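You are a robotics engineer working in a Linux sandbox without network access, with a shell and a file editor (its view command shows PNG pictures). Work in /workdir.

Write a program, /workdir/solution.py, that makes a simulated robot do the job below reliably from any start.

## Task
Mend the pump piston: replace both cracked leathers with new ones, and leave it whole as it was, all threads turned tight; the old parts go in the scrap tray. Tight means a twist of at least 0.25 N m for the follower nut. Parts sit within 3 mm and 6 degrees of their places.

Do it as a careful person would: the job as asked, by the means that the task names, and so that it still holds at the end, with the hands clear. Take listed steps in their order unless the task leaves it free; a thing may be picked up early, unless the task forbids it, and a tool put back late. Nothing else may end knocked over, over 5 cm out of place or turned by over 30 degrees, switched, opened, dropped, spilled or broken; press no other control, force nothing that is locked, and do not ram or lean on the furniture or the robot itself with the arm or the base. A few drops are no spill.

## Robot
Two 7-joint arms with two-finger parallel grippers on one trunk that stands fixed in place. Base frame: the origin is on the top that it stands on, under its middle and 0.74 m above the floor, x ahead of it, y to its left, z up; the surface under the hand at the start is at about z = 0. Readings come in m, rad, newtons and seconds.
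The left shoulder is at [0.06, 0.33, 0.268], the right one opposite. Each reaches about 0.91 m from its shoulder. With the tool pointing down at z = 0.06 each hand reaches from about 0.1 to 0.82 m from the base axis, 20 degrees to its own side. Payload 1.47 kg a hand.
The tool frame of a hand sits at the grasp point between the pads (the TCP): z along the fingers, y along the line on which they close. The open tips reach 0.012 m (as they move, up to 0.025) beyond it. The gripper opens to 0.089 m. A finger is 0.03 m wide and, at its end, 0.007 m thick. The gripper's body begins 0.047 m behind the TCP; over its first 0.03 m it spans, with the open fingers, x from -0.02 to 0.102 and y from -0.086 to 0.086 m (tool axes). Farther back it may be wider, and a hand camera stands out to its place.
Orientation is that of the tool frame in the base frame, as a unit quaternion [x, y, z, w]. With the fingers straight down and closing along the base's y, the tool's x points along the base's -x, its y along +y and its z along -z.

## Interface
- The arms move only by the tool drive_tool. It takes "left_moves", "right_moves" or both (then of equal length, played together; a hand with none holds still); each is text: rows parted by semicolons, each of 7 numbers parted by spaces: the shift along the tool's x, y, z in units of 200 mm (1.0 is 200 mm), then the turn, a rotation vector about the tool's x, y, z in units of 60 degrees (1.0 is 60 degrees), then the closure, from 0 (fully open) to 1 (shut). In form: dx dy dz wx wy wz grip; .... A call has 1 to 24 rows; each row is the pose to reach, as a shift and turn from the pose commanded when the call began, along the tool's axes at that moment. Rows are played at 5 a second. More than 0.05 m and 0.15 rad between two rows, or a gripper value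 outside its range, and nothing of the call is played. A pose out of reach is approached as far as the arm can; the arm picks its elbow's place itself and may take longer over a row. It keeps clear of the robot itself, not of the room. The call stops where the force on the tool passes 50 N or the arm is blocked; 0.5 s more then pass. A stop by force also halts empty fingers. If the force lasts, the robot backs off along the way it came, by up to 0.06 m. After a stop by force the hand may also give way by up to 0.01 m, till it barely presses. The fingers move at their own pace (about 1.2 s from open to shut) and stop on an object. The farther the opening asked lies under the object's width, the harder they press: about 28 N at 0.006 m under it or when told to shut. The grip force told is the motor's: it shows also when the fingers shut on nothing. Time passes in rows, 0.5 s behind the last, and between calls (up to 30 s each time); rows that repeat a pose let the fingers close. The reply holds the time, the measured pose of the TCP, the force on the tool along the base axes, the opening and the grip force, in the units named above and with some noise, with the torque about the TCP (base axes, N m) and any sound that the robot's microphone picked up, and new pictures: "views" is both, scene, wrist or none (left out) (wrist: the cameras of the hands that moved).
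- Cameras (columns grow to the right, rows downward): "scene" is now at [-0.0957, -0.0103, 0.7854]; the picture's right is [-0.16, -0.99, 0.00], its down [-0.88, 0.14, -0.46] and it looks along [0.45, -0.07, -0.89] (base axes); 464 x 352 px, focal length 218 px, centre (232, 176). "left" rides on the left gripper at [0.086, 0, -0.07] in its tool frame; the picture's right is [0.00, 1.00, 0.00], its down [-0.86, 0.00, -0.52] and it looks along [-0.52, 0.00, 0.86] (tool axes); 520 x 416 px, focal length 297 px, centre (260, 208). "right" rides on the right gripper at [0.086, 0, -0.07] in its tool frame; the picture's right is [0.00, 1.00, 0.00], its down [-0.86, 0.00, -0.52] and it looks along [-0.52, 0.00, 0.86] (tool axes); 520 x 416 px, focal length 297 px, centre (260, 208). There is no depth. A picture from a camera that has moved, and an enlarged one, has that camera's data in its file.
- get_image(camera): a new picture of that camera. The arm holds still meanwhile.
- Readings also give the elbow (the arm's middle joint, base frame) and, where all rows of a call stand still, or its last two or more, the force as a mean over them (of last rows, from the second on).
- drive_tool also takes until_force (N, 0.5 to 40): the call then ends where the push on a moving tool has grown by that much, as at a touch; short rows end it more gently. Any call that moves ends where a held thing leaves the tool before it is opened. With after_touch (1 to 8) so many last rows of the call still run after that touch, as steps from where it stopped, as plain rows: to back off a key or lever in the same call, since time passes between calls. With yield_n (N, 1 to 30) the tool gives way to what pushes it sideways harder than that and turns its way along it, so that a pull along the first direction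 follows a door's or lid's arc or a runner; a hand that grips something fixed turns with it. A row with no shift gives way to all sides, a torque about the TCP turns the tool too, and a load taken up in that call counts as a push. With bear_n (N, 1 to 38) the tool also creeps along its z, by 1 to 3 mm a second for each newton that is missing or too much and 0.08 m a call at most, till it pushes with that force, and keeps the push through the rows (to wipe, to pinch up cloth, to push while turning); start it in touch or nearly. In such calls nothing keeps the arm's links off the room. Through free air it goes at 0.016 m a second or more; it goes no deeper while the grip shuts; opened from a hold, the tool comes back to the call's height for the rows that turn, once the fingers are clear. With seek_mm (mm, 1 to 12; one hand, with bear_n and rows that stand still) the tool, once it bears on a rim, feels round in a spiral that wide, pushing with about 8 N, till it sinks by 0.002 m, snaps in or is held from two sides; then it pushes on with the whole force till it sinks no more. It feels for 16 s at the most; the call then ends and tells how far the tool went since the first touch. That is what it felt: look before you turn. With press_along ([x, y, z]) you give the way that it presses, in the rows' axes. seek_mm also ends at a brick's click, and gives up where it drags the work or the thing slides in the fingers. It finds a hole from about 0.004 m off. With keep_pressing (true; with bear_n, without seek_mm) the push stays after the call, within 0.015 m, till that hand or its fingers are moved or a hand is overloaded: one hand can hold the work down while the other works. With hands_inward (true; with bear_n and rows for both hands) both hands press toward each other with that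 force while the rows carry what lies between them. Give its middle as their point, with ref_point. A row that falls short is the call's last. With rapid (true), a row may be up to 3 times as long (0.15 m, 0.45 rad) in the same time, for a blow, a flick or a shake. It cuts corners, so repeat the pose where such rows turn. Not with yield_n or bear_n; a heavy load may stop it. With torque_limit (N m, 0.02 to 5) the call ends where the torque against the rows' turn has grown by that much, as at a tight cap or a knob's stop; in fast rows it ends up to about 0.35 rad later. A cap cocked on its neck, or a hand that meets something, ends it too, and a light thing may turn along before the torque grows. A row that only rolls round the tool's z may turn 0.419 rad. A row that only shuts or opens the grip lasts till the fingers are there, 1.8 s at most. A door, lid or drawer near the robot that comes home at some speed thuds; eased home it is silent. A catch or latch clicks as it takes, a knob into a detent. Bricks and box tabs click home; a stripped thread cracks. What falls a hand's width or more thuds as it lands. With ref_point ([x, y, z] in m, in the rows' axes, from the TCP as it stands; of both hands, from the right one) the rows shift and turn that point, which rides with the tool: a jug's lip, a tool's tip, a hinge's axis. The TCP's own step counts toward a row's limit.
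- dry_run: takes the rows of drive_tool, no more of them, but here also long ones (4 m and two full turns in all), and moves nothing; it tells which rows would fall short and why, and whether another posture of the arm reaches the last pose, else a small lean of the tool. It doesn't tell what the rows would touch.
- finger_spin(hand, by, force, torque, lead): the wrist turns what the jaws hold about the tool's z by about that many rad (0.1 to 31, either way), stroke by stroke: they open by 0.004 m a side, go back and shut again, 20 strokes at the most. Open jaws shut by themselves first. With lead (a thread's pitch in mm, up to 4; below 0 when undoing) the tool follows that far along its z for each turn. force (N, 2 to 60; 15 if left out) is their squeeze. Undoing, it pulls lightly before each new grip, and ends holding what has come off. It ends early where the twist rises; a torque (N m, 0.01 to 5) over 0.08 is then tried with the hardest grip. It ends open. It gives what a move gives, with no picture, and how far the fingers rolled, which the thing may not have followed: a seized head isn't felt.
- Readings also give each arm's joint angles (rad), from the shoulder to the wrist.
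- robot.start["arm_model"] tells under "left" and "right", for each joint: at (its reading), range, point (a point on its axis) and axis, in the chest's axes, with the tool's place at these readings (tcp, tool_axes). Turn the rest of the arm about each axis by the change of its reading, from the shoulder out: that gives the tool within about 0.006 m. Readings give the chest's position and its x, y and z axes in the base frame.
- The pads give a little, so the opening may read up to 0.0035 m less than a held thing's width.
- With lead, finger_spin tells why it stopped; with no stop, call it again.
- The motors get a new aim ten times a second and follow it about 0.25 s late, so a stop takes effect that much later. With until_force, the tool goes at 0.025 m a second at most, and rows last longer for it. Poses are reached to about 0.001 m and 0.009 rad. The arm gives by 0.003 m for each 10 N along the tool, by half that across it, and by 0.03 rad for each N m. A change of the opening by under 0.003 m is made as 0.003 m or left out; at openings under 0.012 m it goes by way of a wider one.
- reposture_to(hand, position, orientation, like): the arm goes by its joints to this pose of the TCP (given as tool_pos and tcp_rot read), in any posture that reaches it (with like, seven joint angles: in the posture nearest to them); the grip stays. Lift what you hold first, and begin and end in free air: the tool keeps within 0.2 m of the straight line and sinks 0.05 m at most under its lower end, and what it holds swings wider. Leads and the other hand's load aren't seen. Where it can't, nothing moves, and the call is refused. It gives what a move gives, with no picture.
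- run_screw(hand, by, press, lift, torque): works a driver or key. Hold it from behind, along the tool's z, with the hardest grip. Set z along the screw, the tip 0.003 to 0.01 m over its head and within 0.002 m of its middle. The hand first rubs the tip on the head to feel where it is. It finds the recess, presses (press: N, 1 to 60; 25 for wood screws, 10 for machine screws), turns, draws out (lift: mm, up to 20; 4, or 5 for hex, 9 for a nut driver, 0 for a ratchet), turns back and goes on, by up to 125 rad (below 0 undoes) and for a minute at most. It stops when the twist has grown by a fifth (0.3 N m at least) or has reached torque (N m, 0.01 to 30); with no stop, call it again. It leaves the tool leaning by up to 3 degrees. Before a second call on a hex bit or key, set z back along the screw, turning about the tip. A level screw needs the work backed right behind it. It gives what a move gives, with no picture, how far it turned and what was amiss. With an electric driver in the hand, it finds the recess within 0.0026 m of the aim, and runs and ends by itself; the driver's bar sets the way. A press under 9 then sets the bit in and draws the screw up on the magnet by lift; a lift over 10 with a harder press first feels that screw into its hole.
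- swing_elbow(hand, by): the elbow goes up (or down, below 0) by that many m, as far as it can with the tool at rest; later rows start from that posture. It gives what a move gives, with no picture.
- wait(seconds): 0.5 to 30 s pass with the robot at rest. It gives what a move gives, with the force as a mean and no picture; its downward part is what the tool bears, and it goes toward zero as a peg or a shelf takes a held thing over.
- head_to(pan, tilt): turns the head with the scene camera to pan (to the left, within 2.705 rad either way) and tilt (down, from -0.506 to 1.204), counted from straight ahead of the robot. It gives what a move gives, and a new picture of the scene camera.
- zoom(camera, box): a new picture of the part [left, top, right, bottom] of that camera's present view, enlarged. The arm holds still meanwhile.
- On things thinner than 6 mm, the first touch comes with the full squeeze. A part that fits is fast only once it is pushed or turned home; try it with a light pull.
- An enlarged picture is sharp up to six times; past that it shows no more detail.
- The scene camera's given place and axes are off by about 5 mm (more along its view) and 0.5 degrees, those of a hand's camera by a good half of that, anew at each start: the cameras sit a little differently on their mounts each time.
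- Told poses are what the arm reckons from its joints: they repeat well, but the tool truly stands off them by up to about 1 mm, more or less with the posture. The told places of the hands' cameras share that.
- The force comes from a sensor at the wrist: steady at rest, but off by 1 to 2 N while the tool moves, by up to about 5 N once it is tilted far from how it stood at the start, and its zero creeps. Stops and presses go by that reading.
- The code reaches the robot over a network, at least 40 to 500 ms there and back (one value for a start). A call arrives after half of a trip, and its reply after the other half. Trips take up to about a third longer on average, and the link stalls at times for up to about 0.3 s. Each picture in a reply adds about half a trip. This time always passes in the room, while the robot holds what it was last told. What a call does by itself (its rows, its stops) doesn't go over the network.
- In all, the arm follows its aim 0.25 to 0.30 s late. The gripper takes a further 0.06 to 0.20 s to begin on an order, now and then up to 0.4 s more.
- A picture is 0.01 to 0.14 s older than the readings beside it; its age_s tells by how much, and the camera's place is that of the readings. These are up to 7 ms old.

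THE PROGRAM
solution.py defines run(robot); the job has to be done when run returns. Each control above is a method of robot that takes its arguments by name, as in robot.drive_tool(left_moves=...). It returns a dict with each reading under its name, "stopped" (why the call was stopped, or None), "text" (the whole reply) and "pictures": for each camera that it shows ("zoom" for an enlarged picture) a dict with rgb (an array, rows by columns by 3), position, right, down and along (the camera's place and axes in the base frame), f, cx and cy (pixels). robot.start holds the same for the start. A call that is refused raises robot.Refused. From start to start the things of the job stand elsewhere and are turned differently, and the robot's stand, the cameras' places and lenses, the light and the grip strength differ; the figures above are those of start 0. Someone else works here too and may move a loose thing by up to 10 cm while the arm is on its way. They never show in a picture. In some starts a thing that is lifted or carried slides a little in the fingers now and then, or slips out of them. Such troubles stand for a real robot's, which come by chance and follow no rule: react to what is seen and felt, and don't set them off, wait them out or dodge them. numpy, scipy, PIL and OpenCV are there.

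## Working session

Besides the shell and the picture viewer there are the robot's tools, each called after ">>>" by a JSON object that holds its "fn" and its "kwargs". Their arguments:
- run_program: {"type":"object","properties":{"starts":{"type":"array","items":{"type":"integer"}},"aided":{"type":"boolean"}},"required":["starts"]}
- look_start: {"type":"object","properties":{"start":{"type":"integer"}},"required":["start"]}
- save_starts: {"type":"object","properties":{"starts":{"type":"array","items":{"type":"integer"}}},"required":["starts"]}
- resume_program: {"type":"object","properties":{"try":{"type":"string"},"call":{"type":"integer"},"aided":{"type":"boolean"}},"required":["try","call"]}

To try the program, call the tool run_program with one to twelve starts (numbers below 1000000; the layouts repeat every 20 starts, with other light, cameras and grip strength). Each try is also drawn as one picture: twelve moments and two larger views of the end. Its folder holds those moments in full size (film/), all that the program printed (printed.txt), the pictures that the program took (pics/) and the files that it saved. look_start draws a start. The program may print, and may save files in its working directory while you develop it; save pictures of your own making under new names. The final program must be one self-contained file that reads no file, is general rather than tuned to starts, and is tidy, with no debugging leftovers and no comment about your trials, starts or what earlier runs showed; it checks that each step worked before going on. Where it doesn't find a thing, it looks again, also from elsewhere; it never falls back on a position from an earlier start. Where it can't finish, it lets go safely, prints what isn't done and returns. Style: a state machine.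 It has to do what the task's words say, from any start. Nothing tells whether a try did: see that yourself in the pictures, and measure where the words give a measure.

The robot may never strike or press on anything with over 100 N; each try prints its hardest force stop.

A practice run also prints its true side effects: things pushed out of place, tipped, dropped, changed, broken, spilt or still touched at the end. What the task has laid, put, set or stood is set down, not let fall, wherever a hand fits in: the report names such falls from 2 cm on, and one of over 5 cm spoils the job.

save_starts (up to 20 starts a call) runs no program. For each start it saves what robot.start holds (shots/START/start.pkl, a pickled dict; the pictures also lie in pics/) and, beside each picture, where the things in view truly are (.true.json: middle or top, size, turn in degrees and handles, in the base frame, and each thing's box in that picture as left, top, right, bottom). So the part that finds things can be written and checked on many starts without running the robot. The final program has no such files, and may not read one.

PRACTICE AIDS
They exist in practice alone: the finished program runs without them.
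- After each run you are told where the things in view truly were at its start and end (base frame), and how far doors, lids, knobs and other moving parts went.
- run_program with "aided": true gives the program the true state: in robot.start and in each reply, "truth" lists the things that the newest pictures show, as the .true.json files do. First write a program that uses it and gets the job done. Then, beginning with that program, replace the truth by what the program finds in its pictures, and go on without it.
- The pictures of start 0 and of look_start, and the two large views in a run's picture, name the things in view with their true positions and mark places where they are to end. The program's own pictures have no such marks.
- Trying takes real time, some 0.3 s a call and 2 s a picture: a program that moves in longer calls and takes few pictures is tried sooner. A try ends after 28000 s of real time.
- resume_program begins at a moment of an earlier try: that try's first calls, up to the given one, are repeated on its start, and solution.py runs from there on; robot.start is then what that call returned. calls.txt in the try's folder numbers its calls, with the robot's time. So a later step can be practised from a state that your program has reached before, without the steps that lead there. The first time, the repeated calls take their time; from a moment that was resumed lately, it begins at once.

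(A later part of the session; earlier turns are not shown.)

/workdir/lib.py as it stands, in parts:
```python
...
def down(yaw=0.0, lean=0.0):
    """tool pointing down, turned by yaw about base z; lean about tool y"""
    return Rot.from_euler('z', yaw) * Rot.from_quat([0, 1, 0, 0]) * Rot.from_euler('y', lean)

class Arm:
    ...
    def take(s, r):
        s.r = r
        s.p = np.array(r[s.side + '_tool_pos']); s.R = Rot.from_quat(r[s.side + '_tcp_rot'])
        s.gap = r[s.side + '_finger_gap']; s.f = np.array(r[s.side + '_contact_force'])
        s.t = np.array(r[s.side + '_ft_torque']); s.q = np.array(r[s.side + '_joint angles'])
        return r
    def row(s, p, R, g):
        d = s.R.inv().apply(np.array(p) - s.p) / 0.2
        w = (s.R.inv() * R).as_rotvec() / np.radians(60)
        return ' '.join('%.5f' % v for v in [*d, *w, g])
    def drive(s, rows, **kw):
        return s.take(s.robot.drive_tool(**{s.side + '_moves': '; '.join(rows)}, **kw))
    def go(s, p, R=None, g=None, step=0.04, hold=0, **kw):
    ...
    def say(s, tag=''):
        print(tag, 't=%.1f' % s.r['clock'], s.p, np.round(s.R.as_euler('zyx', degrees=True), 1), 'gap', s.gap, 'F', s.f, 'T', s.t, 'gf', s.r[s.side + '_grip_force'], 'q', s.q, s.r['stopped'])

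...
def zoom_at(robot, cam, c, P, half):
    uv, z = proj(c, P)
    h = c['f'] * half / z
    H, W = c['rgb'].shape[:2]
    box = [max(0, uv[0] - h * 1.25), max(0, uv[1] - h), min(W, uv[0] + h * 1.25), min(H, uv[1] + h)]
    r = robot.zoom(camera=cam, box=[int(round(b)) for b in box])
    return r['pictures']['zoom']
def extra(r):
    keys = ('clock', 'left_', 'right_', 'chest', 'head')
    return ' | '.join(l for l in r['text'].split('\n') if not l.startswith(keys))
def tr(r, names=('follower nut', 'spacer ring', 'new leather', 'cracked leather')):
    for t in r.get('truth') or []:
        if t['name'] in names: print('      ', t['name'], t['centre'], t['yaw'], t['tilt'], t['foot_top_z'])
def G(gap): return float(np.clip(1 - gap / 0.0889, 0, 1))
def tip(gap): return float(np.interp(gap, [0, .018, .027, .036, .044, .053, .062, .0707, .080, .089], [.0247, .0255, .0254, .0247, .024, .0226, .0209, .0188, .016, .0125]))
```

View /workdir/pics/m.png

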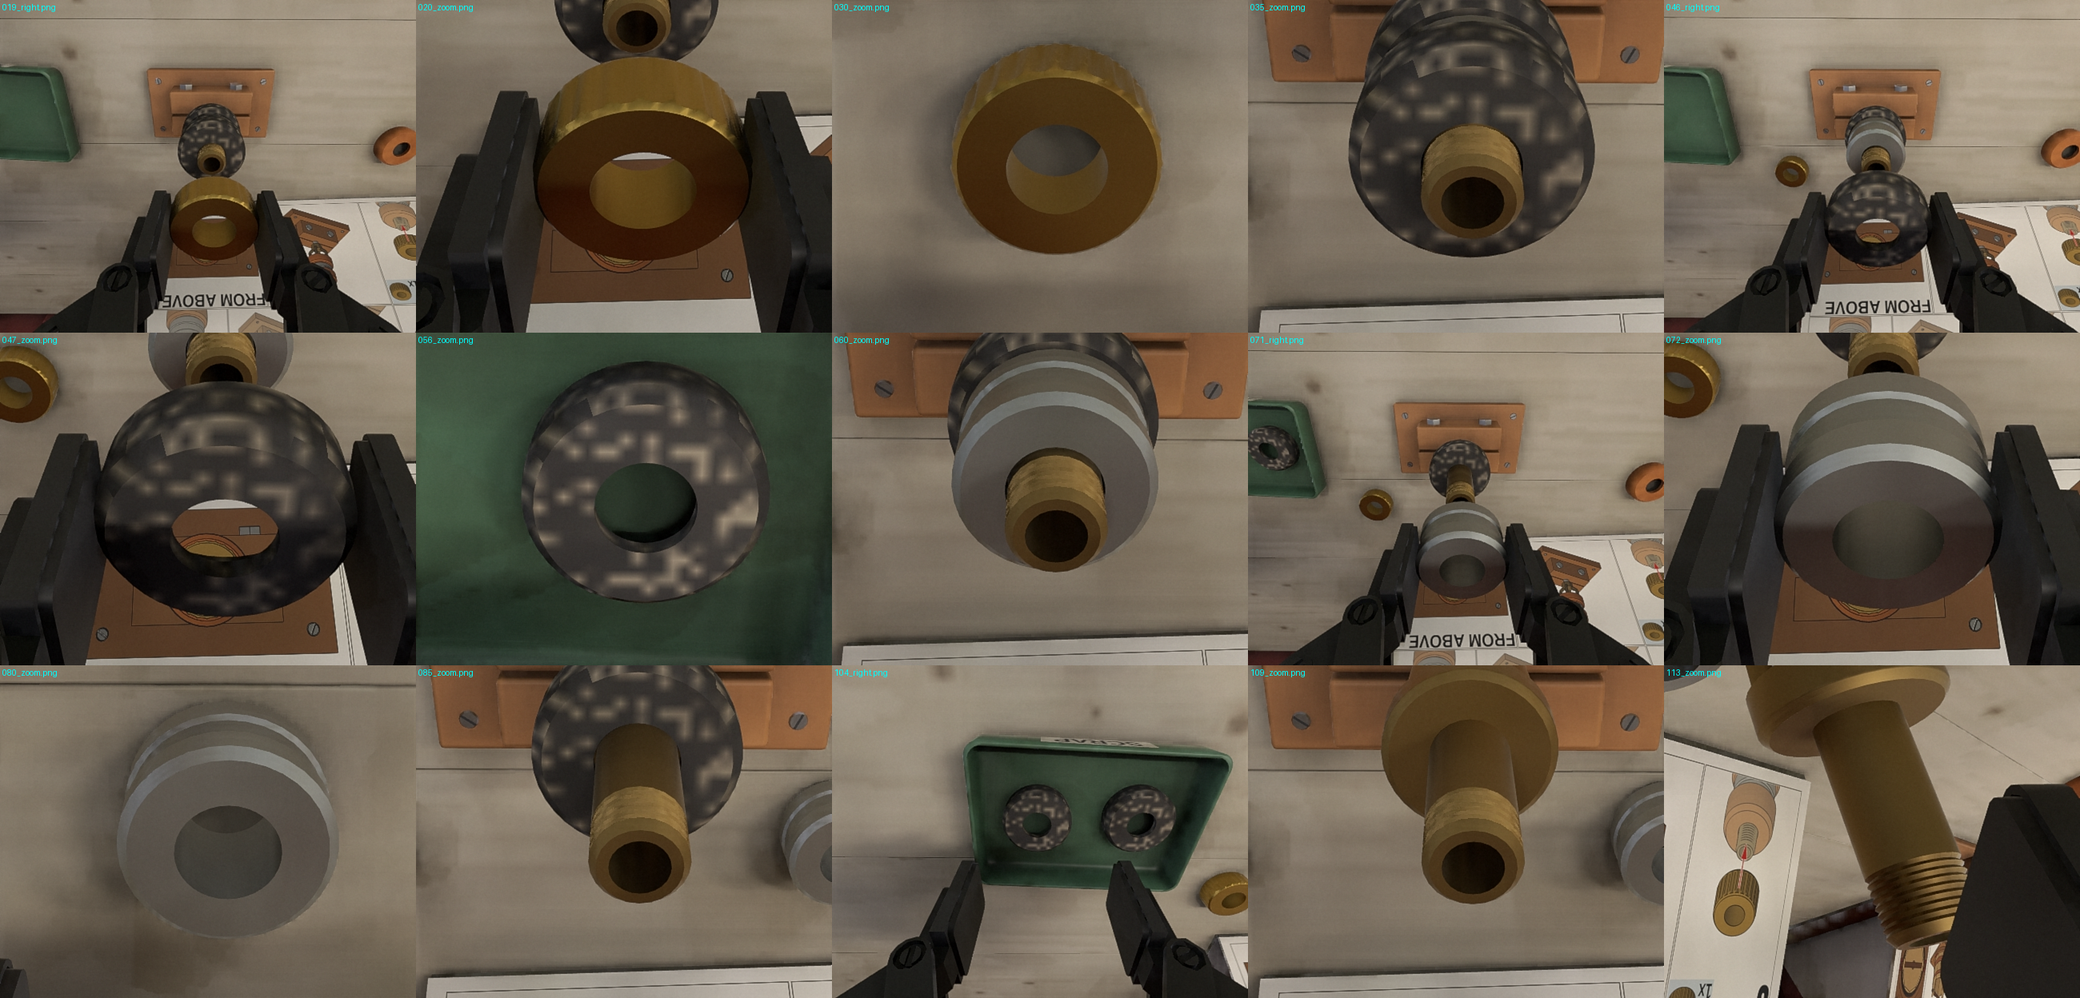

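```bash
cd /workdir; tail -8 runs/008*/calls.txt; cat > e1.py <<'E'
def look(robot, A, P=None, half=0.035, names=('follower nut', 'spacer ring', 'new leather', 'cracked leather')):
    r = robot.get_image(camera=A.side); tr(r, names); c = r['pictures'][A.side]
    if P is not None: zoom_at(robot, A.side, c, P, half)
def shut(A, g=1.0):
    A.grip = g
    A.drive([A.row(A.p, A.R, g)] * 3)
def run(robot):
    L = Arm(robot, 'left'); R = Arm(robot, 'right')
    X = np.array([0.28, -0.11, 0]); R.grip = 0
    for name, P, w, zb, h, seat in (('new leather', [0.21, 0.155, 0], 0.051, 0.003, 0.016, 0.088), ('spacer ring', [0.359, -0.030, 0], 0.043, 0.010, 0.027, 0.104), ('new leather', [0.334, 0.134, 0], 0.051, 0.003, 0.016, 0.119), ('follower nut', [0.37, -0.22, 0], 0.042, 0.003, 0.016, 0.141)):
        P = np.array(P)
        R.go(R.p * [1, 1, 0] + [0, 0, 0.21], down(0)); R.go(P + [0, 0, 0.21], g=G(0.07)); R.go(P + [0, 0, 0.07])
        look(robot, R, P + [0, 0, h], names=(name,))
        zg = zb + tip(w)
        R.go(P + [0, 0, zg], step=0.005, until_force=4); R.say('at ' + name)
        shut(R, 1.0); R.say('shut')
        R.go(P + [0, 0, 0.21]); R.go(X + [0, 0, 0.21]); R.go(X + [0, 0, 0.155 + zg]); R.say('hover')
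        look(robot, R, X + [0, 0, 0.16], names=(name,))
        for off in ((0.001, 0.002, 0.003) if P[0] != 0.334 else ()) + (0.0,):
            R.go(X + [off, 0, 0.155 + zg], hold=1); R.say('off')
            R.go(X + [off, 0, seat + zg - 0.004], step=0.003, until_force=4); R.say('   down %.3f, bottom %.4f' % (off, R.p[2] - zg))
            look(robot, R, names=(name,))
            if off: R.go(R.p * [1, 1, 0] + [0, 0, 0.155 + zg], step=0.01)
        if name != 'follower nut':
            shut(R, G(0.07)); look(robot, R, names=(name,))
    for k in range(4):
        R.take(robot.finger_spin(hand='right', by=31, force=30, lead=1.5, torque=0.4)); R.say('spin'); print('   ', extra(R.r))
        look(robot, R, names=('follower nut',))
        if R.r['stopped']: break
    R.grip = G(0.07)
    R.go(R.p + [0, 0, 0.06]); look(robot, R, X + [0, 0, 0.14])
E
cat lib.py e1.py > solution.py
```

```text
91 253.5 s drive_tool
92 256.1 s drive_tool
93 256.4 s get_image
94 257.0 s zoom
95 259.0 s drive_tool
96 261.5 s drive_tool
97 261.9 s get_image
98 262.4 s zoom
```

>>> {"fn": "resume_program", "kwargs": {"try": "008_start2", "call": 94, "aided": true}}

```text
start 2: the program ran to its end; ended at 512 s after 109 calls; force stops 0; side effects: none; picture: runs/009_start2/film.png
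truly, at the start (base frame, m): new leather middle [0.21, 0.155, 0.008], turned -79.0 degrees; new leather middle [0.334, 0.134, 0.008], turned 43.0 degrees; follower nut middle [0.28, -0.11, 0.143], turned -90.0 degrees; cracked leather middle [0.28, -0.11, 0.096], turned -90.0 degrees; cracked leather middle [0.28, -0.11, 0.127], turned -90.0 degrees; scrap tray top [0.29, -0.36, 0.004], turned -93.0 degrees; leaflet middle [0.523, 0.014, 0.133], turned -87.0 degrees; scrap tray middle [0.29, -0.36, 0.014], turned -93.0 degrees
truly, at the end (base frame, m): spacer ring middle [0.28, -0.11, 0.117], turned -90.0 degrees; new leather middle [0.28, -0.11, 0.096], turned -79.0 degrees; new leather middle [0.28, -0.11, 0.127], turned 45.0 degrees; follower nut middle [0.28, -0.11, 0.143], turned -48.0 degrees; cracked leather middle [0.291, -0.397, 0.012], turned -90.0 degrees; cracked leather middle [0.29, -0.322, 0.012], turned -90.0 degrees; scrap tray top [0.29, -0.362, 0.004], turned -93.0 degrees; leaflet middle [0.523, 0.014, 0.133], turned -87.0 degrees; scrap tray middle [0.29, -0.362, 0.014], turned -93.0 degrees; narrow hoop middle [0.285, 0.525, 0.007], turned -90.0 degrees; pail handle middle [0.44, 0.525, 0.027], turned -90.0 degrees
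orce on the tool changed by as much as was asked; the commanded pose now lies on the row's line, as far along as the tool got
       follower nut [0.281, -0.109, 0.155] -28.0 0 [0.147, 0.163]
off t=394.7 [ 0.2835 -0.1101  0.1823] [-1.798e+02  1.000e-01 -1.799e+02] gap 0.0422 F [ 0.3 -0.3 -1.6] T [ 0.05  0.06 -0.01] gf 27.9 q [ 1.627 -0.695 -0.78   2.613 -0.524  1.119 -1.915] None
   down 0.003, bottom 0.1482 t=396.6 [ 0.2831 -0.1096  0.1754] [-1.798e+02  1.000e-01 -1.799e+02] gap 0.0422 F [ 0.2 -0.2  0.1] T [0.04 0.05 0.  ] gf 27.4 q [ 1.627 -0.682 -0.789  2.627 -0.527  1.094 -1.915] stopped in row 5 (right hand): the force on the tool changed by as much as was asked; the commanded pose now lies on the row's line, as far along as the tool got
       follower nut [0.283, -0.11, 0.155] -28.0 1 [0.147, 0.164]
off t=399.5 [ 0.2799 -0.1102  0.1823] [-1.798e+02  1.000e-01 -1.799e+02] gap 0.0422 F [ 0.2 -0.5 -1.4] T [ 0.08  0.04 -0.01] gf 28.1 q [ 1.621 -0.7   -0.766  2.621 -0.518  1.121 -1.909] None
   down 0.000, bottom 0.1419 t=401.8 [ 0.2807 -0.1101  0.1691] [-1.798e+02  1.000e-01 -1.799e+02] gap 0.0422 F [ 0.  -0.8  0.5] T [0.04 0.03 0.  ] gf 26.9 q [ 1.621 -0.675 -0.789  2.644 -0.531  1.073 -1.911] stopped in row 7 (right hand): the force on the tool changed by as much as was asked; the commanded pose now lies on the row's line, as far along as the tool got
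       follower nut [0.28, -0.11, 0.149] -28.0 0 [0.141, 0.157]
spin t=471.7 [ 0.2803 -0.1101  0.1636] [130.5  -0.3 179.9] gap 0.0631 F [ 0.3 -0.3 -0.3] T [ 0.06  0.05 -0.01] gf 0.1 q [ 0.009 -0.621  0.742  2.653  0.478  1.033  2.665] None
    fingers rolled: 21.118 | strokes: 7
       follower nut [0.28, -0.11, 0.144] -158.0 0 [0.136, 0.152]
spin t=509.3 [ 0.2802 -0.1097  0.162 ] [-22.4  -0.5 179.4] gap 0.0627 F [ 0.1 -0.3 -0.2] T [ 0.06  0.03 -0.01] gf 0.2 q [ 0.475 -0.475  0.307  2.669  0.166  0.948  0.258] the twist at the wrist rose to the torque asked for
    fingers rolled: 4.555 | strokes: 4 | stopped: the twist at the wrist rose to the torque asked for
       follower nut [0.28, -0.11, 0.143] -48.0 0 [0.135, 0.151]
       spacer ring [0.28, -0.11, 0.117] -90.0 0 [0.104, 0.131]
       new leather [0.28, -0.11, 0.096] -79.0 0 [0.088, 0.104]
       new leather [0.28, -0.11, 0.127] 45.0 0 [0.119, 0.135]
       follower nut [0.28, -0.11, 0.143] -48.0 0 [0.135, 0.151]
       cracked leather [0.291, -0.397, 0.012] -90.0 0 [0.004, 0.02]
       cracked leather [0.29, -0.322, 0.012] -90.0 0 [0.004, 0.02]
```

```bash
cd /workdir; cat runs/009*/printed.txt | grep -v 'joints allow' | sed 's/ q \[[^]]*\]//' | cut -c1-200
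```

```text
       new leather [0.21, 0.155, 0.008] -79.0 0 [0.0, 0.016]
       new leather [0.334, 0.134, 0.008] 43.0 0 [0.0, 0.016]
at new leather t=266.1 [0.2104 0.1552 0.0264] [-179.7    0.5  180. ] gap 0.0699 F [ 0.3 -0.2 -0.3] T [0.04 0.05 0.  ] gf 0.1 None
shut t=268.2 [0.2101 0.1551 0.0262] [-179.8    0.5  180. ] gap 0.0502 F [ 0.3 -0.4 -0.3] T [ 0.06  0.04 -0.01] gf 27.1 None
hover t=273.6 [ 0.2804 -0.11    0.1816] [-1.798e+02  1.000e-01  1.799e+02] gap 0.0502 F [-0.1 -0.2 -0.1] T [0.04 0.01 0.  ] gf 27.4 None
       new leather [0.28, -0.11, 0.164] -79.0 0 [0.156, 0.172]
       new leather [0.334, 0.134, 0.008] 43.0 0 [0.0, 0.016]
off t=275.9 [ 0.2813 -0.11    0.1802] [-179.8    0.2  179.9] gap 0.0502 F [ 0.   0.  -0.3] T [-0.01  0.02  0.  ] gf 27.4 None
   down 0.001, bottom 0.1337 t=278.7 [ 0.2805 -0.1096  0.1596] [-179.8    0.2  179.9] gap 0.0502 F [ 0.   0.  -0.4] T [0.01 0.02 0.  ] gf 27.3 stopped in row 9 (right hand): the force on the tool chan
       new leather [0.281, -0.11, 0.142] -79.0 0 [0.134, 0.15]
       new leather [0.334, 0.134, 0.008] 43.0 0 [0.0, 0.016]
off t=282.0 [ 0.2816 -0.11    0.1804] [-179.8    0.2  179.9] gap 0.0502 F [ 0.1  0.  -0.1] T [ 0.02  0.01 -0.01] gf 26.8 None
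   down 0.002, bottom 0.1344 t=284.6 [ 0.2813 -0.1099  0.1603] [-1.799e+02  1.000e-01  1.799e+02] gap 0.0502 F [-0.1 -0.4  0.4] T [ 0.02  0.06 -0.01] gf 27.2 stopped in row 9 (right hand): the force o
       new leather [0.281, -0.11, 0.142] -79.0 0 [0.134, 0.151]
       new leather [0.334, 0.134, 0.008] 43.0 0 [0.0, 0.016]
off t=287.9 [ 0.2829 -0.1095  0.1806] [-179.8    0.2  179.9] gap 0.0502 F [ 0.   0.  -0.3] T [ 0.    0.01 -0.01] gf 27.2 None
   down 0.003, bottom 0.1354 t=290.5 [ 0.2833 -0.1095  0.1613] [-1.798e+02  1.000e-01  1.799e+02] gap 0.0502 F [ 0.  -0.3  0.6] T [0.04 0.05 0.  ] gf 27.5 stopped in row 9 (right hand): the force on t
       new leather [0.283, -0.109, 0.143] -79.0 0 [0.135, 0.152]
       new leather [0.334, 0.134, 0.008] 43.0 0 [0.0, 0.016]
off t=293.6 [ 0.2802 -0.1105  0.1807] [-179.9    0.2  179.9] gap 0.0502 F [ 0.2 -0.1 -0.3] T [ 0.03  0.04 -0.01] gf 27.1 None
   down 0.000, bottom 0.0880 t=299.4 [ 0.2795 -0.1095  0.1139] [-179.9    0.2  179.9] gap 0.0502 F [ 0.1 -0.3  0.3] T [ 0.   -0.03  0.  ] gf 27.0 stopped in row 24 (right hand): the force on the tool 
       new leather [0.279, -0.11, 0.096] -79.0 0 [0.088, 0.104]
       new leather [0.334, 0.134, 0.008] 43.0 0 [0.0, 0.016]
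       new leather [0.279, -0.11, 0.096] -79.0 0 [0.088, 0.104]
       new leather [0.334, 0.134, 0.008] 43.0 0 [0.0, 0.016]
       spacer ring [0.359, -0.03, 0.014] -90.0 0 [0.0, 0.027]
at spacer ring t=310.5 [ 0.359  -0.0298  0.0338] [ 179.7    0.  -180. ] gap 0.0703 F [ 0.4 -0.5 -0.1] T [ 0.07  0.06 -0.01] gf 0.1 None
shut t=312.8 [ 0.3587 -0.03    0.0339] [ 179.7    0.  -180. ] gap 0.0429 F [-0.1 -0.7  0. ] T [ 0.1   0.01 -0.01] gf 27.0 None
hover t=317.4 [ 0.2795 -0.1098  0.1884] [ 1.797e+02 -1.000e-01  1.799e+02] gap 0.0429 F [ 0.4 -0.2 -2.3] T [0.04 0.07 0.  ] gf 27.7 None
       spacer ring [0.28, -0.11, 0.168] -90.0 0 [0.155, 0.182]
off t=319.9 [ 0.2808 -0.1102  0.1892] [ 1.797e+02 -1.000e-01  1.800e+02] gap 0.0429 F [ 0.4 -0.4 -2.2] T [ 0.06  0.06 -0.01] gf 27.8 None
   down 0.001, bottom 0.1352 t=322.6 [ 0.2805 -0.11    0.1693] [ 1.797e+02 -1.000e-01  1.800e+02] gap 0.0429 F [-0.3 -0.1 -2.3] T [ 0.03  0.05 -0.02] gf 27.7 stopped in row 9 (right hand): the force o
       spacer ring [0.281, -0.11, 0.149] -90.0 0 [0.135, 0.163]
off t=325.7 [ 0.2828 -0.1095  0.1888] [ 1.797e+02 -1.000e-01  1.800e+02] gap 0.0429 F [ 0.   0.1 -2.2] T [ 0.   -0.01  0.  ] gf 27.6 None
   down 0.002, bottom 0.1469 t=327.6 [ 0.2828 -0.1099  0.181 ] [ 179.7    0.  -180. ] gap 0.0429 F [ 0.1 -0.1 -2.3] T [0.02 0.02 0.  ] gf 27.5 stopped in row 5 (right hand): the force on the tool chan
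       spacer ring [0.283, -0.11, 0.161] -90.0 3 [0.146, 0.175]
off t=330.5 [ 0.2828 -0.1093  0.1893] [ 1.797e+02 -1.000e-01  1.800e+02] gap 0.0429 F [ 0.2 -0.3 -2.3] T [0.04 0.04 0.01] gf 27.5 None
   down 0.003, bottom 0.1465 t=332.4 [ 0.2836 -0.1093  0.1806] [ 1.797e+02 -1.000e-01  1.799e+02] gap 0.0429 F [ 0.3 -0.2 -2.2] T [0.03 0.04 0.  ] gf 27.6 stopped in row 5 (right hand): the force on t
       spacer ring [0.284, -0.109, 0.161] -90.0 4 [0.145, 0.176]
off t=335.3 [ 0.2801 -0.1098  0.189 ] [ 1.797e+02 -1.000e-01  1.800e+02] gap 0.0429 F [ 0.  -0.5 -2.6] T [ 0.08  0.   -0.01] gf 27.4 None
   down 0.000, bottom 0.1182 t=339.0 [ 0.2799 -0.11    0.1523] [ 179.7    0.  -180. ] gap 0.0429 F [ 0.1 -0.2 -2.4] T [ 0.04  0.02 -0.01] gf 27.2 stopped in row 15 (right hand): the force on the tool 
       spacer ring [0.28, -0.11, 0.132] -90.0 3 [0.117, 0.147]
       spacer ring [0.28, -0.11, 0.118] -90.0 0 [0.104, 0.131]
       new leather [0.28, -0.11, 0.096] -79.0 0 [0.088, 0.104]
       new leather [0.334, 0.134, 0.008] 43.0 0 [0.0, 0.016]
at new leather t=351.1 [0.3334 0.1342 0.0253] [-179.8   -0.   179.9] gap 0.0695 F [ 0.1 -0.2 -0.1] T [ 0.03  0.02 -0.01] gf 0.1 None
shut t=353.3 [0.3333 0.1342 0.0256] [-179.8   -0.   179.9] gap 0.0509 F [0.1 0.1 0.2] T [-0.01  0.01 -0.01] gf 27.0 None
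hover t=358.8 [ 0.2803 -0.1105  0.1813] [-1.798e+02 -1.000e-01  1.799e+02] gap 0.0509 F [ 0.  -0.3  0. ] T [0.05 0.   0.  ] gf 27.2 None
       new leather [0.28, -0.11, 0.096] -79.0 0 [0.088, 0.104]
       new leather [0.281, -0.111, 0.164] 43.0 0 [0.156, 0.172]
off t=361.1 [ 0.2793 -0.1092  0.1803] [-1.798e+02 -1.000e-01  1.799e+02] gap 0.0509 F [ 0.  -0.1  0. ] T [ 0.03  0.01 -0.01] gf 27.0 None
   down 0.000, bottom 0.1330 t=364.0 [ 0.2796 -0.1102  0.1589] [-1.798e+02 -1.000e-01  1.799e+02] gap 0.0509 F [-0.1 -0.4 -0.3] T [0.07 0.01 0.  ] gf 26.8 stopped in row 10 (right hand): the force on 
       new leather [0.28, -0.11, 0.096] -79.0 0 [0.088, 0.104]
       new leather [0.281, -0.11, 0.142] 43.0 0 [0.134, 0.15]
       new leather [0.28, -0.11, 0.096] -79.0 0 [0.088, 0.104]
       new leather [0.28, -0.11, 0.127] 45.0 0 [0.119, 0.135]
       follower nut [0.37, -0.22, 0.008] -28.0 0 [0.0, 0.016]
at follower nut t=375.5 [ 0.3701 -0.2199  0.0273] [-1.798e+02  1.000e-01 -1.799e+02] gap 0.0699 F [ 0.3 -0.4  0. ] T [ 0.06  0.05 -0.01] gf 0.0 None
shut t=377.8 [ 0.3704 -0.2198  0.0275] [-1.798e+02  1.000e-01 -1.799e+02] gap 0.0422 F [ 0.2 -0.1  0.2] T [0.05 0.05 0.  ] gf 27.0 None
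hover t=382.6 [ 0.2807 -0.1099  0.183 ] [-1.798e+02  1.000e-01 -1.798e+02] gap 0.0422 F [ 0.1 -0.4 -1.4] T [0.06 0.02 0.  ] gf 27.9 None
       follower nut [0.28, -0.11, 0.163] -28.0 0 [0.155, 0.171]
off t=384.9 [ 0.2806 -0.1098  0.1816] [-1.798e+02  1.000e-01 -1.799e+02] gap 0.0422 F [ 0.4 -0.3 -1.3] T [0.05 0.06 0.  ] gf 27.5 None
   down 0.001, bottom 0.1413 t=387.0 [ 0.2808 -0.11    0.1685] [-1.798e+02  1.000e-01 -1.799e+02] gap 0.0422 F [ 0.8  0.6 -2.4] T [0.03 0.05 0.02] gf 27.4 stopped in row 6 (right hand): the force on t
       follower nut [0.28, -0.11, 0.149] -28.0 0 [0.141, 0.157]
off t=390.1 [ 0.2821 -0.1105  0.182 ] [-1.798e+02  1.000e-01 -1.799e+02] gap 0.0422 F [ 0.2 -0.1 -1.4] T [ 0.02  0.03 -0.01] gf 27.0 None
   down 0.002, bottom 0.1479 t=391.8 [ 0.2816 -0.1096  0.1751] [-1.798e+02  1.000e-01 -1.799e+02] gap 0.0422 F [ 0.5 -0.6 -1.2] T [0.1  0.09 0.  ] gf 27.3 stopped in row 4 (right hand): the force on t
       follower nut [0.281, -0.109, 0.155] -28.0 0 [0.147, 0.163]
off t=394.7 [ 0.2835 -0.1101  0.1823] [-1.798e+02  1.000e-01 -1.799e+02] gap 0.0422 F [ 0.3 -0.3 -1.6] T [ 0.05  0.06 -0.01] gf 27.9 None
   down 0.003, bottom 0.1482 t=396.6 [ 0.2831 -0.1096  0.1754] [-1.798e+02  1.000e-01 -1.799e+02] gap 0.0422 F [ 0.2 -0.2  0.1] T [0.04 0.05 0.  ] gf 27.4 stopped in row 5 (right hand): the force on t
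       follower nut [0.283, -0.11, 0.155] -28.0 1 [0.147, 0.164]
off t=399.5 [ 0.2799 -0.1102  0.1823] [-1.798e+02  1.000e-01 -1.799e+02] gap 0.0422 F [ 0.2 -0.5 -1.4] T [ 0.08  0.04 -0.01] gf 28.1 None
   down 0.000, bottom 0.1419 t=401.8 [ 0.2807 -0.1101  0.1691] [-1.798e+02  1.000e-01 -1.799e+02] gap 0.0422 F [ 0.  -0.8  0.5] T [0.04 0.03 0.  ] gf 26.9 stopped in row 7 (right hand): the force on t
       follower nut [0.28, -0.11, 0.149] -28.0 0 [0.141, 0.157]
spin t=471.7 [ 0.2803 -0.1101  0.1636] [130.5  -0.3 179.9] gap 0.0631 F [ 0.3 -0.3 -0.3] T [ 0.06  0.05 -0.01] gf 0.1 None
    fingers rolled: 21.118 | strokes: 7
       follower nut [0.28, -0.11, 0.144] -158.0 0 [0.136, 0.152]
spin t=509.3 [ 0.2802 -0.1097  0.162 ] [-22.4  -0.5 179.4] gap 0.0627 F [ 0.1 -0.3 -0.2] T [ 0.06  0.03 -0.01] gf 0.2 the twist at the wrist rose to the torque asked for
    fingers rolled: 4.555 | strokes: 4 | stopped: the twist at the wrist rose to the torque asked for
       follower nut [0.28, -0.11, 0.143] -48.0 0 [0.135, 0.151]
       spacer ring [0.28, -0.11, 0.117] -90.0 0 [0.104, 0.131]
       new leather [0.28, -0.11, 0.096] -79.0 0 [0.088, 0.104]
       new leather [0.28, -0.11, 0.127] 45.0 0 [0.119, 0.135]
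       follower nut [0.28, -0.11, 0.143] -48.0 0 [0.135, 0.151]
       cracked leather [0.291, -0.397, 0.012] -90.0 0 [0.004, 0.02]
       cracked leather [0.29, -0.322, 0.012] -90.0 0 [0.004, 0.02]
```

```bash
cd /workdir; tail -5 runs/009*/calls.txt; cat > e1.py <<'E'
def look(robot, A, P=None, half=0.035, names=('follower nut', 'spacer ring', 'new leather', 'cracked leather')):
    r = robot.get_image(camera=A.side); tr(r, names); c = r['pictures'][A.side]
    if P is not None: zoom_at(robot, A.side, c, P, half)
def shut(A, g=1.0):
    A.grip = g
    A.drive([A.row(A.p, A.R, g)] * 3)
def rel(A, d, w=(0, 0, 0), n=1, hold=0, **kw):
    rows = [' '.join('%.5f' % v for v in [*(np.array(d) * k / n / 0.2), *(np.array(w) * k / n / np.radians(60)), A.grip]) for k in range(1, n + 1)]
    return A.drive(rows + rows[-1:] * hold, **kw)
def run(robot):
    L = Arm(robot, 'left'); R = Arm(robot, 'right')
    X = np.array([0.28, -0.11, 0]); R.grip = G(0.07)
    R.go(X + [0, 0, 0.23], down(0)); R.go(X + [0, 0, 0.23], down(0)); R.say()
    for k in range(12):
        rel(R, [0, 0, 0.003], n=2); print('down', R.p, np.round(R.R.as_euler('zyx', degrees=True), 2))
    R.take(robot.wait(seconds=1)); print('wait', R.p)
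    for k in range(3):
        rel(R, [0, 0, 0], n=2); print('still', R.p, R.f, R.t)
    for k in range(8):
        rel(R, [0.0002, 0, 0], n=1); print('x', R.p)
    for k in range(8):
        rel(R, [-0.0002, 0, 0], n=1); print('-x', R.p)
    for k in range(8):
        rel(R, [0, 0.0002, 0], n=1); print('y', R.p)
    for k in range(8):
        rel(R, [0, -0.0002, 0], n=1); print('-y', R.p)
    R.go(X + [0, 0, 0.162], down(0), step=0.005); shut(R); rel(R, [0, 0, 0], n=3); R.say()
    for k in range(30):
        rel(R, [0, 0, 0], [0, 0, 0.015], hold=3); print('roll', round(R.R.as_euler('zyx', degrees=True)[0], 2), R.f, R.t, extra(R.r)[58:])
        if k % 3 == 2: look(robot, R, names=('follower nut',))
E
cat lib.py e1.py > solution.py
```

```text
199 509.3 s finger_spin
200 509.7 s get_image
201 511.1 s drive_tool
202 511.5 s get_image
203 512.1 s zoom
```

>>> {"fn": "resume_program", "kwargs": {"try": "009_start2", "call": 203, "aided": true}}

```text
start 2: the program ran to its end; ended at 638 s after 93 calls; force stops 0; side effects: piston nut is still touched; picture: runs/010_start2/film.png
truly, at the start (base frame, m): new leather middle [0.21, 0.155, 0.008], turned -79.0 degrees; new leather middle [0.334, 0.134, 0.008], turned 43.0 degrees; follower nut middle [0.28, -0.11, 0.143], turned -90.0 degrees; cracked leather middle [0.28, -0.11, 0.096], turned -90.0 degrees; cracked leather middle [0.28, -0.11, 0.127], turned -90.0 degrees; scrap tray top [0.29, -0.36, 0.004], turned -93.0 degrees; leaflet middle [0.523, 0.014, 0.133], turned -87.0 degrees; scrap tray middle [0.29, -0.36, 0.014], turned -93.0 degrees
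truly, at the end (base frame, m): spacer ring middle [0.28, -0.11, 0.117], turned -90.0 degrees; new leather middle [0.28, -0.11, 0.096], turned -79.0 degrees; new leather middle [0.28, -0.11, 0.127], turned 45.0 degrees; follower nut middle [0.28, -0.11, 0.143], turned -50.0 degrees; cracked leather middle [0.291, -0.397, 0.012], turned -90.0 degrees; cracked leather middle [0.29, -0.322, 0.012], turned -90.0 degrees; scrap tray top [0.29, -0.362, 0.004], turned -93.0 degrees; leaflet middle [0.523, 0.014, 0.133], turned -87.0 degrees; scrap tray middle [0.29, -0.362, 0.014], turned -93.0 degrees; narrow hoop middle [0.285, 0.525, 0.007], turned -90.0 degrees; pail handle middle [0.44, 0.525, 0.027], turned -90.0 degrees
 [ 0.2797 -0.1102  0.1934]
-y [ 0.2797 -0.1101  0.1935]
 t=581.3 [ 0.2796 -0.1099  0.1622] [ 179.9    0.2 -180. ] gap 0.0407 F [ 0.3 -1.3  0. ] T [-0.02  0.03 -0.1 ] gf 27.7 q [ 1.021 -0.482 -0.229  2.686 -0.136  0.929 -2.244] None
roll -178.97 [ 0.3 -0.3  0. ] [ 0.09  0.08 -0.04] 1.571]
roll -178.62 [ 0.2 -0.1  0.2] [ 0.08 -0.03 -0.12] 1.571]
roll -178.05 [0.6 0.  0.2] [0.04 0.01 0.31] 1.571]
       follower nut [0.28, -0.11, 0.143] -48.0 0 [0.135, 0.151]
roll -177.02 [-0.4  0.1 -0.1] [0.07 0.14 0.42] 1.745]
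roll -176.56 [-2.8  0.5 -0.1] [0.55 0.   0.38] 1.745]
roll -176.1 [-2.6  0.2 -0.1] [ 0.5  -0.02  0.55] 1.745]
       follower nut [0.28, -0.11, 0.143] -48.0 0 [0.135, 0.151]
roll -174.96 [0.7 0.3 0.4] [-0.05  0.06  0.58] 1.745]
roll -174.27 [-1.5  1.7 -0.2] [0.16 0.09 0.59] 1.745]
roll -173.35 [1.1 0.8 0.1] [ 0.15 -0.01  0.57] 1.745]
       follower nut [0.28, -0.11, 0.143] -49.0 0 [0.135, 0.151]
roll -172.55 [1.2 0.6 0. ] [-0.08  0.14  0.54] 1.745]
roll -171.85 [-1.4  1.4 -0.2] [0.01 0.14 0.57] 1.745]
roll -170.6 [ 0.4 -0.4 -0.1] [-0.08  0.14  0.49] 1.745]
       follower nut [0.28, -0.11, 0.143] -49.0 0 [0.135, 0.151]
roll -169.56 [0.4 0.4 0.1] [ 0.2  -0.01  0.47] 1.745]
roll -168.64 [-2.6  0.1 -0.1] [0.2  0.08 0.41] 1.745]
roll -167.71 [-0.5 -2.5  1.6] [-0.08  0.13  0.2 ] 1.745]
       follower nut [0.28, -0.11, 0.143] -49.0 0 [0.135, 0.151]
roll -167.14 [1.  0.5 0. ] [0.14 0.02 0.4 ] 1.92]
roll -166.22 [-0.9 -0.3 -0.1] [-0.07  0.1   0.41] 1.92]
roll -165.18 [-3.6 -1.4  1.1] [0.1  0.09 0.34] 1.92]
       follower nut [0.28, -0.11, 0.143] -50.0 0 [0.135, 0.151]
roll -164.37 [-0.6 -1.8  0.9] [0.13 0.02 0.33] 1.92]
roll -163.56 [0.  0.6 0. ] [-0.04  0.06  0.38] 1.92]
roll -162.51 [0.8 0.6 0.2] [ 0.22 -0.05  0.29] 1.92]
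       follower nut [0.28, -0.11, 0.143] -50.0 0 [0.135, 0.151]
roll -161.94 [-0.3 -0.6  1.2] [-0.19  0.15  0.25] 1.92]
roll -160.66 [0.5 0.3 0. ] [-0.13  0.11  0.31] 1.92]
roll -160.08 [-0.3 -0.5  0.2] [ 0.14 -0.02  0.3 ] 1.92]
       follower nut [0.28, -0.11, 0.143] -50.0 0 [0.135, 0.151]
roll -159.27 [-2.1  1.3 -0.2] [0.2  0.02 0.26] .92]
roll -158.1 [ 0.5 -0.3  0.3] [-0.19  0.07  0.24] .92]
roll -157.4 [-0.7 -0.5  0.3] [ 0.11 -0.01  0.25] .92]
       follower nut [0.28, -0.11, 0.143] -50.0 0 [0.135, 0.151]
roll -156.57 [0.7 0.6 0. ] [-0.08  0.05  0.23] .094]
roll -155.29 [-0.7 -0.5  1. ] [-0.1   0.05  0.16] .094]
roll -154.59 [ 0.3  0.6 -0.1] [ 0.06 -0.01  0.23] .094]
       follower nut [0.28, -0.11, 0.143] -50.0 0 [0.135, 0.151]
```

```bash
cd /workdir; cat runs/010*/printed.txt | grep -v 'joints allow' | sed 's/ q \[[^]]*\]//' | cut -c1-200
```

```text
 t=518.3 [ 0.2793 -0.1095  0.2297] [-179.7   -0.3  179.7] gap 0.0699 F [ 0.4 -0.4 -0.2] T [0.07 0.06 0.  ] gf 0.0 None
down [ 0.2791 -0.1103  0.2264] [-179.66   -0.34  179.66]
down [ 0.2791 -0.11    0.2244] [-179.66   -0.34  179.66]
down [ 0.2794 -0.1101  0.2211] [-179.66   -0.34  179.66]
down [ 0.2796 -0.1097  0.218 ] [-179.66   -0.34  179.66]
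down [ 0.2797 -0.1096  0.2149] [-179.66   -0.34  179.66]
down [ 0.2797 -0.1097  0.2117] [-179.66   -0.34  179.66]
down [ 0.2796 -0.1104  0.2082] [-179.66   -0.34  179.66]
down [ 0.2797 -0.1102  0.2061] [-179.66   -0.34  179.66]
down [ 0.2797 -0.1104  0.2028] [-179.66   -0.34  179.66]
down [ 0.2795 -0.1102  0.1997] [-179.66   -0.34  179.66]
down [ 0.2796 -0.1103  0.1968] [-179.66   -0.34  179.66]
down [ 0.2796 -0.1103  0.1934] [-179.66   -0.34  179.66]
wait [ 0.2797 -0.1102  0.1936]
still [ 0.2797 -0.1102  0.1936] [ 0.3 -0.3 -0.1] [ 0.05  0.04 -0.01]
still [ 0.2797 -0.1102  0.1936] [ 0.2 -0.3  0.1] [ 0.06  0.04 -0.01]
still [ 0.2797 -0.1102  0.1936] [ 0.4 -0.1  0. ] [ 0.03  0.06 -0.02]
x [ 0.2797 -0.1102  0.1936]
x [ 0.2787 -0.1099  0.1938]
x [ 0.2788 -0.1099  0.1939]
x [ 0.2787 -0.1099  0.1939]
x [ 0.2788 -0.1099  0.1939]
x [ 0.2787 -0.1099  0.1939]
x [ 0.2787 -0.1099  0.1939]
x [ 0.2777 -0.1097  0.1937]
-x [ 0.2778 -0.1097  0.1937]
-x [ 0.2778 -0.1097  0.1937]
-x [ 0.2787 -0.11    0.1938]
-x [ 0.2785 -0.11    0.1937]
-x [ 0.2786 -0.11    0.1937]
-x [ 0.2786 -0.11    0.1937]
-x [ 0.2786 -0.11    0.1937]
-x [ 0.2798 -0.1103  0.1938]
y [ 0.2797 -0.1103  0.1938]
y [ 0.2797 -0.1103  0.1938]
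y [ 0.28   -0.1091  0.1937]
y [ 0.28   -0.1092  0.1936]
y [ 0.28   -0.1092  0.1936]
y [ 0.28   -0.1092  0.1936]
y [ 0.28   -0.1092  0.1937]
y [ 0.2791 -0.1079  0.1936]
-y [ 0.2791 -0.1079  0.1936]
-y [ 0.2791 -0.1079  0.1936]
-y [ 0.279  -0.1091  0.1935]
-y [ 0.279  -0.109   0.1935]
-y [ 0.279  -0.109   0.1935]
-y [ 0.279  -0.109   0.1935]
-y [ 0.2797 -0.1102  0.1934]
-y [ 0.2797 -0.1101  0.1935]
 t=581.3 [ 0.2796 -0.1099  0.1622] [ 179.9    0.2 -180. ] gap 0.0407 F [ 0.3 -1.3  0. ] T [-0.02  0.03 -0.1 ] gf 27.7 None
roll -178.97 [ 0.3 -0.3  0. ] [ 0.09  0.08 -0.04] 1.571]
roll -178.62 [ 0.2 -0.1  0.2] [ 0.08 -0.03 -0.12] 1.571]
roll -178.05 [0.6 0.  0.2] [0.04 0.01 0.31] 1.571]
       follower nut [0.28, -0.11, 0.143] -48.0 0 [0.135, 0.151]
roll -177.02 [-0.4  0.1 -0.1] [0.07 0.14 0.42] 1.745]
roll -176.56 [-2.8  0.5 -0.1] [0.55 0.   0.38] 1.745]
roll -176.1 [-2.6  0.2 -0.1] [ 0.5  -0.02  0.55] 1.745]
       follower nut [0.28, -0.11, 0.143] -48.0 0 [0.135, 0.151]
roll -174.96 [0.7 0.3 0.4] [-0.05  0.06  0.58] 1.745]
roll -174.27 [-1.5  1.7 -0.2] [0.16 0.09 0.59] 1.745]
roll -173.35 [1.1 0.8 0.1] [ 0.15 -0.01  0.57] 1.745]
       follower nut [0.28, -0.11, 0.143] -49.0 0 [0.135, 0.151]
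roll -172.55 [1.2 0.6 0. ] [-0.08  0.14  0.54] 1.745]
roll -171.85 [-1.4  1.4 -0.2] [0.01 0.14 0.57] 1.745]
roll -170.6 [ 0.4 -0.4 -0.1] [-0.08  0.14  0.49] 1.745]
       follower nut [0.28, -0.11, 0.143] -49.0 0 [0.135, 0.151]
roll -169.56 [0.4 0.4 0.1] [ 0.2  -0.01  0.47] 1.745]
roll -168.64 [-2.6  0.1 -0.1] [0.2  0.08 0.41] 1.745]
roll -167.71 [-0.5 -2.5  1.6] [-0.08  0.13  0.2 ] 1.745]
       follower nut [0.28, -0.11, 0.143] -49.0 0 [0.135, 0.151]
roll -167.14 [1.  0.5 0. ] [0.14 0.02 0.4 ] 1.92]
roll -166.22 [-0.9 -0.3 -0.1] [-0.07  0.1   0.41] 1.92]
roll -165.18 [-3.6 -1.4  1.1] [0.1  0.09 0.34] 1.92]
       follower nut [0.28, -0.11, 0.143] -50.0 0 [0.135, 0.151]
roll -164.37 [-0.6 -1.8  0.9] [0.13 0.02 0.33] 1.92]
roll -163.56 [0.  0.6 0. ] [-0.04  0.06  0.38] 1.92]
roll -162.51 [0.8 0.6 0.2] [ 0.22 -0.05  0.29] 1.92]
       follower nut [0.28, -0.11, 0.143] -50.0 0 [0.135, 0.151]
roll -161.94 [-0.3 -0.6  1.2] [-0.19  0.15  0.25] 1.92]
roll -160.66 [0.5 0.3 0. ] [-0.13  0.11  0.31] 1.92]
roll -160.08 [-0.3 -0.5  0.2] [ 0.14 -0.02  0.3 ] 1.92]
       follower nut [0.28, -0.11, 0.143] -50.0 0 [0.135, 0.151]
roll -159.27 [-2.1  1.3 -0.2] [0.2  0.02 0.26] .92]
roll -158.1 [ 0.5 -0.3  0.3] [-0.19  0.07  0.24] .92]
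roll -157.4 [-0.7 -0.5  0.3] [ 0.11 -0.01  0.25] .92]
       follower nut [0.28, -0.11, 0.143] -50.0 0 [0.135, 0.151]
roll -156.57 [0.7 0.6 0. ] [-0.08  0.05  0.23] .094]
roll -155.29 [-0.7 -0.5  1. ] [-0.1   0.05  0.16] .094]
roll -154.59 [ 0.3  0.6 -0.1] [ 0.06 -0.01  0.23] .094]
       follower nut [0.28, -0.11, 0.143] -50.0 0 [0.135, 0.151]
```

```bash
cd /workdir; cat >> lib.py <<'E'
def look(robot, A, P=None, half=0.035, names=('follower nut', 'spacer ring', 'new leather', 'cracked leather')):
    r = robot.get_image(camera=A.side); tr(r, names); c = r['pictures'][A.side]
    if P is not None: zoom_at(robot, A.side, c, P, half)
def shut(A, g=1.0):
    A.grip = g
    A.drive([A.row(A.p, A.R, g)] * 3)
def rel(A, d, w=(0, 0, 0), n=1, hold=0, **kw):
    rows = [' '.join('%.5f' % v for v in [*(np.array(d) * k / n / 0.2), *(np.array(w) * k / n / np.radians(60)), A.grip]) for k in range(1, n + 1)]
    return A.drive(rows + rows[-1:] * hold, **kw)
E
cat > e1.py <<'E'
def run(robot):
    L = Arm(robot, 'left'); R = Arm(robot, 'right')
    X = np.array([0.28, -0.11, 0]); R.grip = 0
    name, P, w, zb, h, seat = 'spacer ring', [0.359, -0.030, 0], 0.043, 0.006, 0.027, 0.100
    P = np.array(P)
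    R.go(R.p * [1, 1, 0] + [0, 0, 0.21], down(0)); R.go(P + [0, 0, 0.21], g=G(0.07)); R.go(P + [0, 0, 0.07])
    zg = zb + tip(w)
    R.go(P + [0, 0, zg], step=0.005, until_force=4); shut(R, 1.0)
    R.go(P + [0, 0, 0.21]); R.go(X + [0, 0, 0.21])
    def st(tag):
        t = [x for x in robot.get_image(camera='right')['truth'] if x['name'] == name][0]
        print('  ', tag, 'dxy', np.round((R.p - X)[:2] * 1000, 1), 'bottom %.4f' % (R.p[2] - zg), np.round(R.R.as_euler('zyx', degrees=True), 1), R.f, R.t, t['centre'], t['tilt'], 't', R.r['clock'], extra(R.r)[62:260])
    for off in ([0, 0], [0.0012, 0], [0, 0.0012], [-0.002, 0], [0, -0.002]):
        for way in 'ABCD':
            o = np.array([*off, 0])
            R.go(X + o + [0, 0, 0.158 + zg], down(0), step=0.01); R.go(X + o + [0, 0, 0.151 + zg], down(0), step=0.01)
            print(way, off, np.round((R.p - X)[:2] * 1000, 1))
            if way == 'A':
                rel(R, [0, 0, 0.054], n=24, until_force=12)
            if way == 'B':
                rel(R, [0, 0, 0.054], n=24, until_force=12, yield_n=1.5)
            if way == 'C':
                rel(R, [0, 0, 0], n=24, bear_n=6)
            if way == 'D':
                rel(R, [0, 0, 0], n=4, bear_n=8, seek_mm=3)
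            st('end')
            if R.p[2] - zg > 0.135:
                R.go(X + [0, 0, 0.158 + zg], down(0), step=0.01); R.go(X + [0, 0, 0.151 + zg], down(0), step=0.01)
                rel(R, [0, 0, 0], n=4, bear_n=8, seek_mm=4); st('rescue')
            if R.p[2] - zg < 0.135:
                shut(R, G(0.06)); R.go(X + [0, 0, seat + zg + 0.003], down(0), step=0.004); R.go(X + [0, 0, seat + zg], down(0), step=0.004); shut(R)
E
cat lib.py e1.py > solution.py
```

```text
(no output)
```

>>> {"fn": "resume_program", "kwargs": {"try": "008_start2", "call": 94, "aided": true}}

```text
start 2: the program ran to its end; ended at 664 s after 171 calls; force stops 0; side effects: piston spacer is still touched; picture: runs/011_start2/film.png
truly, at the start (base frame, m): new leather middle [0.21, 0.155, 0.008], turned -79.0 degrees; new leather middle [0.334, 0.134, 0.008], turned 43.0 degrees; follower nut middle [0.28, -0.11, 0.143], turned -90.0 degrees; cracked leather middle [0.28, -0.11, 0.096], turned -90.0 degrees; cracked leather middle [0.28, -0.11, 0.127], turned -90.0 degrees; scrap tray top [0.29, -0.36, 0.004], turned -93.0 degrees; leaflet middle [0.523, 0.014, 0.133], turned -87.0 degrees; scrap tray middle [0.29, -0.36, 0.014], turned -93.0 degrees
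truly, at the end (base frame, m): spacer ring middle [0.28, -0.11, 0.114], turned -101.0 degrees; new leather middle [0.21, 0.155, 0.008], turned -79.0 degrees; new leather middle [0.334, 0.134, 0.008], turned 43.0 degrees; follower nut middle [0.37, -0.22, 0.008], turned -28.0 degrees; cracked leather middle [0.291, -0.397, 0.012], turned -90.0 degrees; cracked leather middle [0.29, -0.322, 0.012], turned -90.0 degrees; scrap tray top [0.29, -0.362, 0.004], turned -93.0 degrees; leaflet middle [0.523, 0.014, 0.133], turned -87.0 degrees; scrap tray middle [0.29, -0.362, 0.014], turned -93.0 degrees; narrow hoop middle [0.285, 0.525, 0.007], turned -90.0 degrees; pail handle middle [0.44, 0.525, 0.027], turned -90.0 degrees
] [0.279, -0.11, 0.114] 0 t 411.9 1] | the right tool went since the first touch: [-0.0018, -0.0003, -0.0006] | stopped in row 4 (right hand): it sank and bears again, or is held from two sides; the commanded pose is now the measure
A [0, 0.0012] [-0.3  1.1]
   end dxy [0.5 0.9] bottom 0.1001 [-179.5    0.3  180. ] [-0.1 -4.8  4.9] [-0.02  0.12 -0.02] [0.28, -0.109, 0.114] 0 t 427.6 1]
B [0, 0.0012] [0.4 0.5]
   end dxy [0.1 0.7] bottom 0.1002 [-1.797e+02 -1.000e-01 -1.800e+02] [-2.1 -4.1  7.4] [-0.12  0.11 -0.04] [0.28, -0.109, 0.114] 0 t 443.6 1]
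C [0, 0.0012] [-0.1  1.8]
   end dxy [0.4 0.9] bottom 0.1197 [ 1.800e+02 -1.000e-01  1.798e+02] [ 2.8 -5.1  0.1] [0.   0.04 0.01] [0.28, -0.109, 0.133] 1 t 459.6 1]
D [0, 0.0012] [-0.5  0.3]
   end dxy [ 1.3 -0.8] bottom 0.0972 [ 1.779e+02  1.000e-01 -1.799e+02] [ 1.2  2.  -2. ] [ 0.1   0.05 -0.01] [0.28, -0.111, 0.114] 0 t 489.8 1] | the right tool went since the first touch: [0.0012, -0.0012, -0.0025] | stopped in row 4 (right hand): it sank and bears again, or is held from two sides; the commanded pose is now the measured
A [-0.002, 0] [-1.7 -0.2]
   end dxy [-0.4  0.5] bottom 0.0999 [-179.7    0.   180. ] [ 3.6 -1.7  6.3] [-0.11  0.04 -0.01] [0.279, -0.11, 0.114] 0 t 505.5 1]
B [-0.002, 0] [-2.1  0.4]
   end dxy [0.6 0.5] bottom 0.1000 [-179.7    0.2 -179.8] [-0.9 -2.4  6.4] [ 0.03  0.13 -0.01] [0.281, -0.109, 0.114] 0 t 521.9 1]
C [-0.002, 0] [-1.6  0.1]
   end dxy [-1.1  0.7] bottom 0.0999 [-1.797e+02  1.000e-01 -1.798e+02] [ 0.2 -2.   2.3] [-0.08  0.14 -0.02] [0.28, -0.109, 0.114] 0 t 538.5 1]
D [-0.002, 0] [-1.4 -0.2]
   end dxy [2.1 0.1] bottom 0.0983 [ 178.1    0.3 -179.9] [2.  0.1 4.3] [ 0.07  0.04 -0.01] [0.28, -0.11, 0.114] 0 t 571.5 1] | the right tool went since the first touch: [0.0023, 0.0, -0.0026]
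A [0, -0.002] [ 0.2 -1.4]
   end dxy [ 0.1 -0.5] bottom 0.1000 [-179.8    0.  -179.8] [-0.9  2.   4.4] [-0.03  0.06 -0.02] [0.28, -0.111, 0.114] 0 t 587.8 1]
B [0, -0.002] [ 0.3 -2.5]
   end dxy [0.1 0. ] bottom 0.1001 [ 179.7   -0.  -179.9] [-1.3 -1.5  4.4] [-0.16  0.05 -0.06] [0.28, -0.11, 0.114] 0 t 604.3 1]
C [0, -0.002] [ 0.  -1.5]
   end dxy [ 0.1 -0.6] bottom 0.1208 [-180.     0.  -179.9] [ 1.3  4.  -0.7] [ 0.05  0.04 -0.01] [0.28, -0.111, 0.134] 1 t 620.4 1]
D [0, -0.002] [ 0.5 -2.1]
   end dxy [-0.1 -0.1] bottom 0.0993 [1.793e+02 1.000e-01 1.797e+02] [-3.8  3.4  7.4] [-0.07  0.09 -0.04] [0.28, -0.111, 0.114] 0 t 656.6 1] | the right tool went since the first touch: [0.0001, 0.0002, -0.0013]
```

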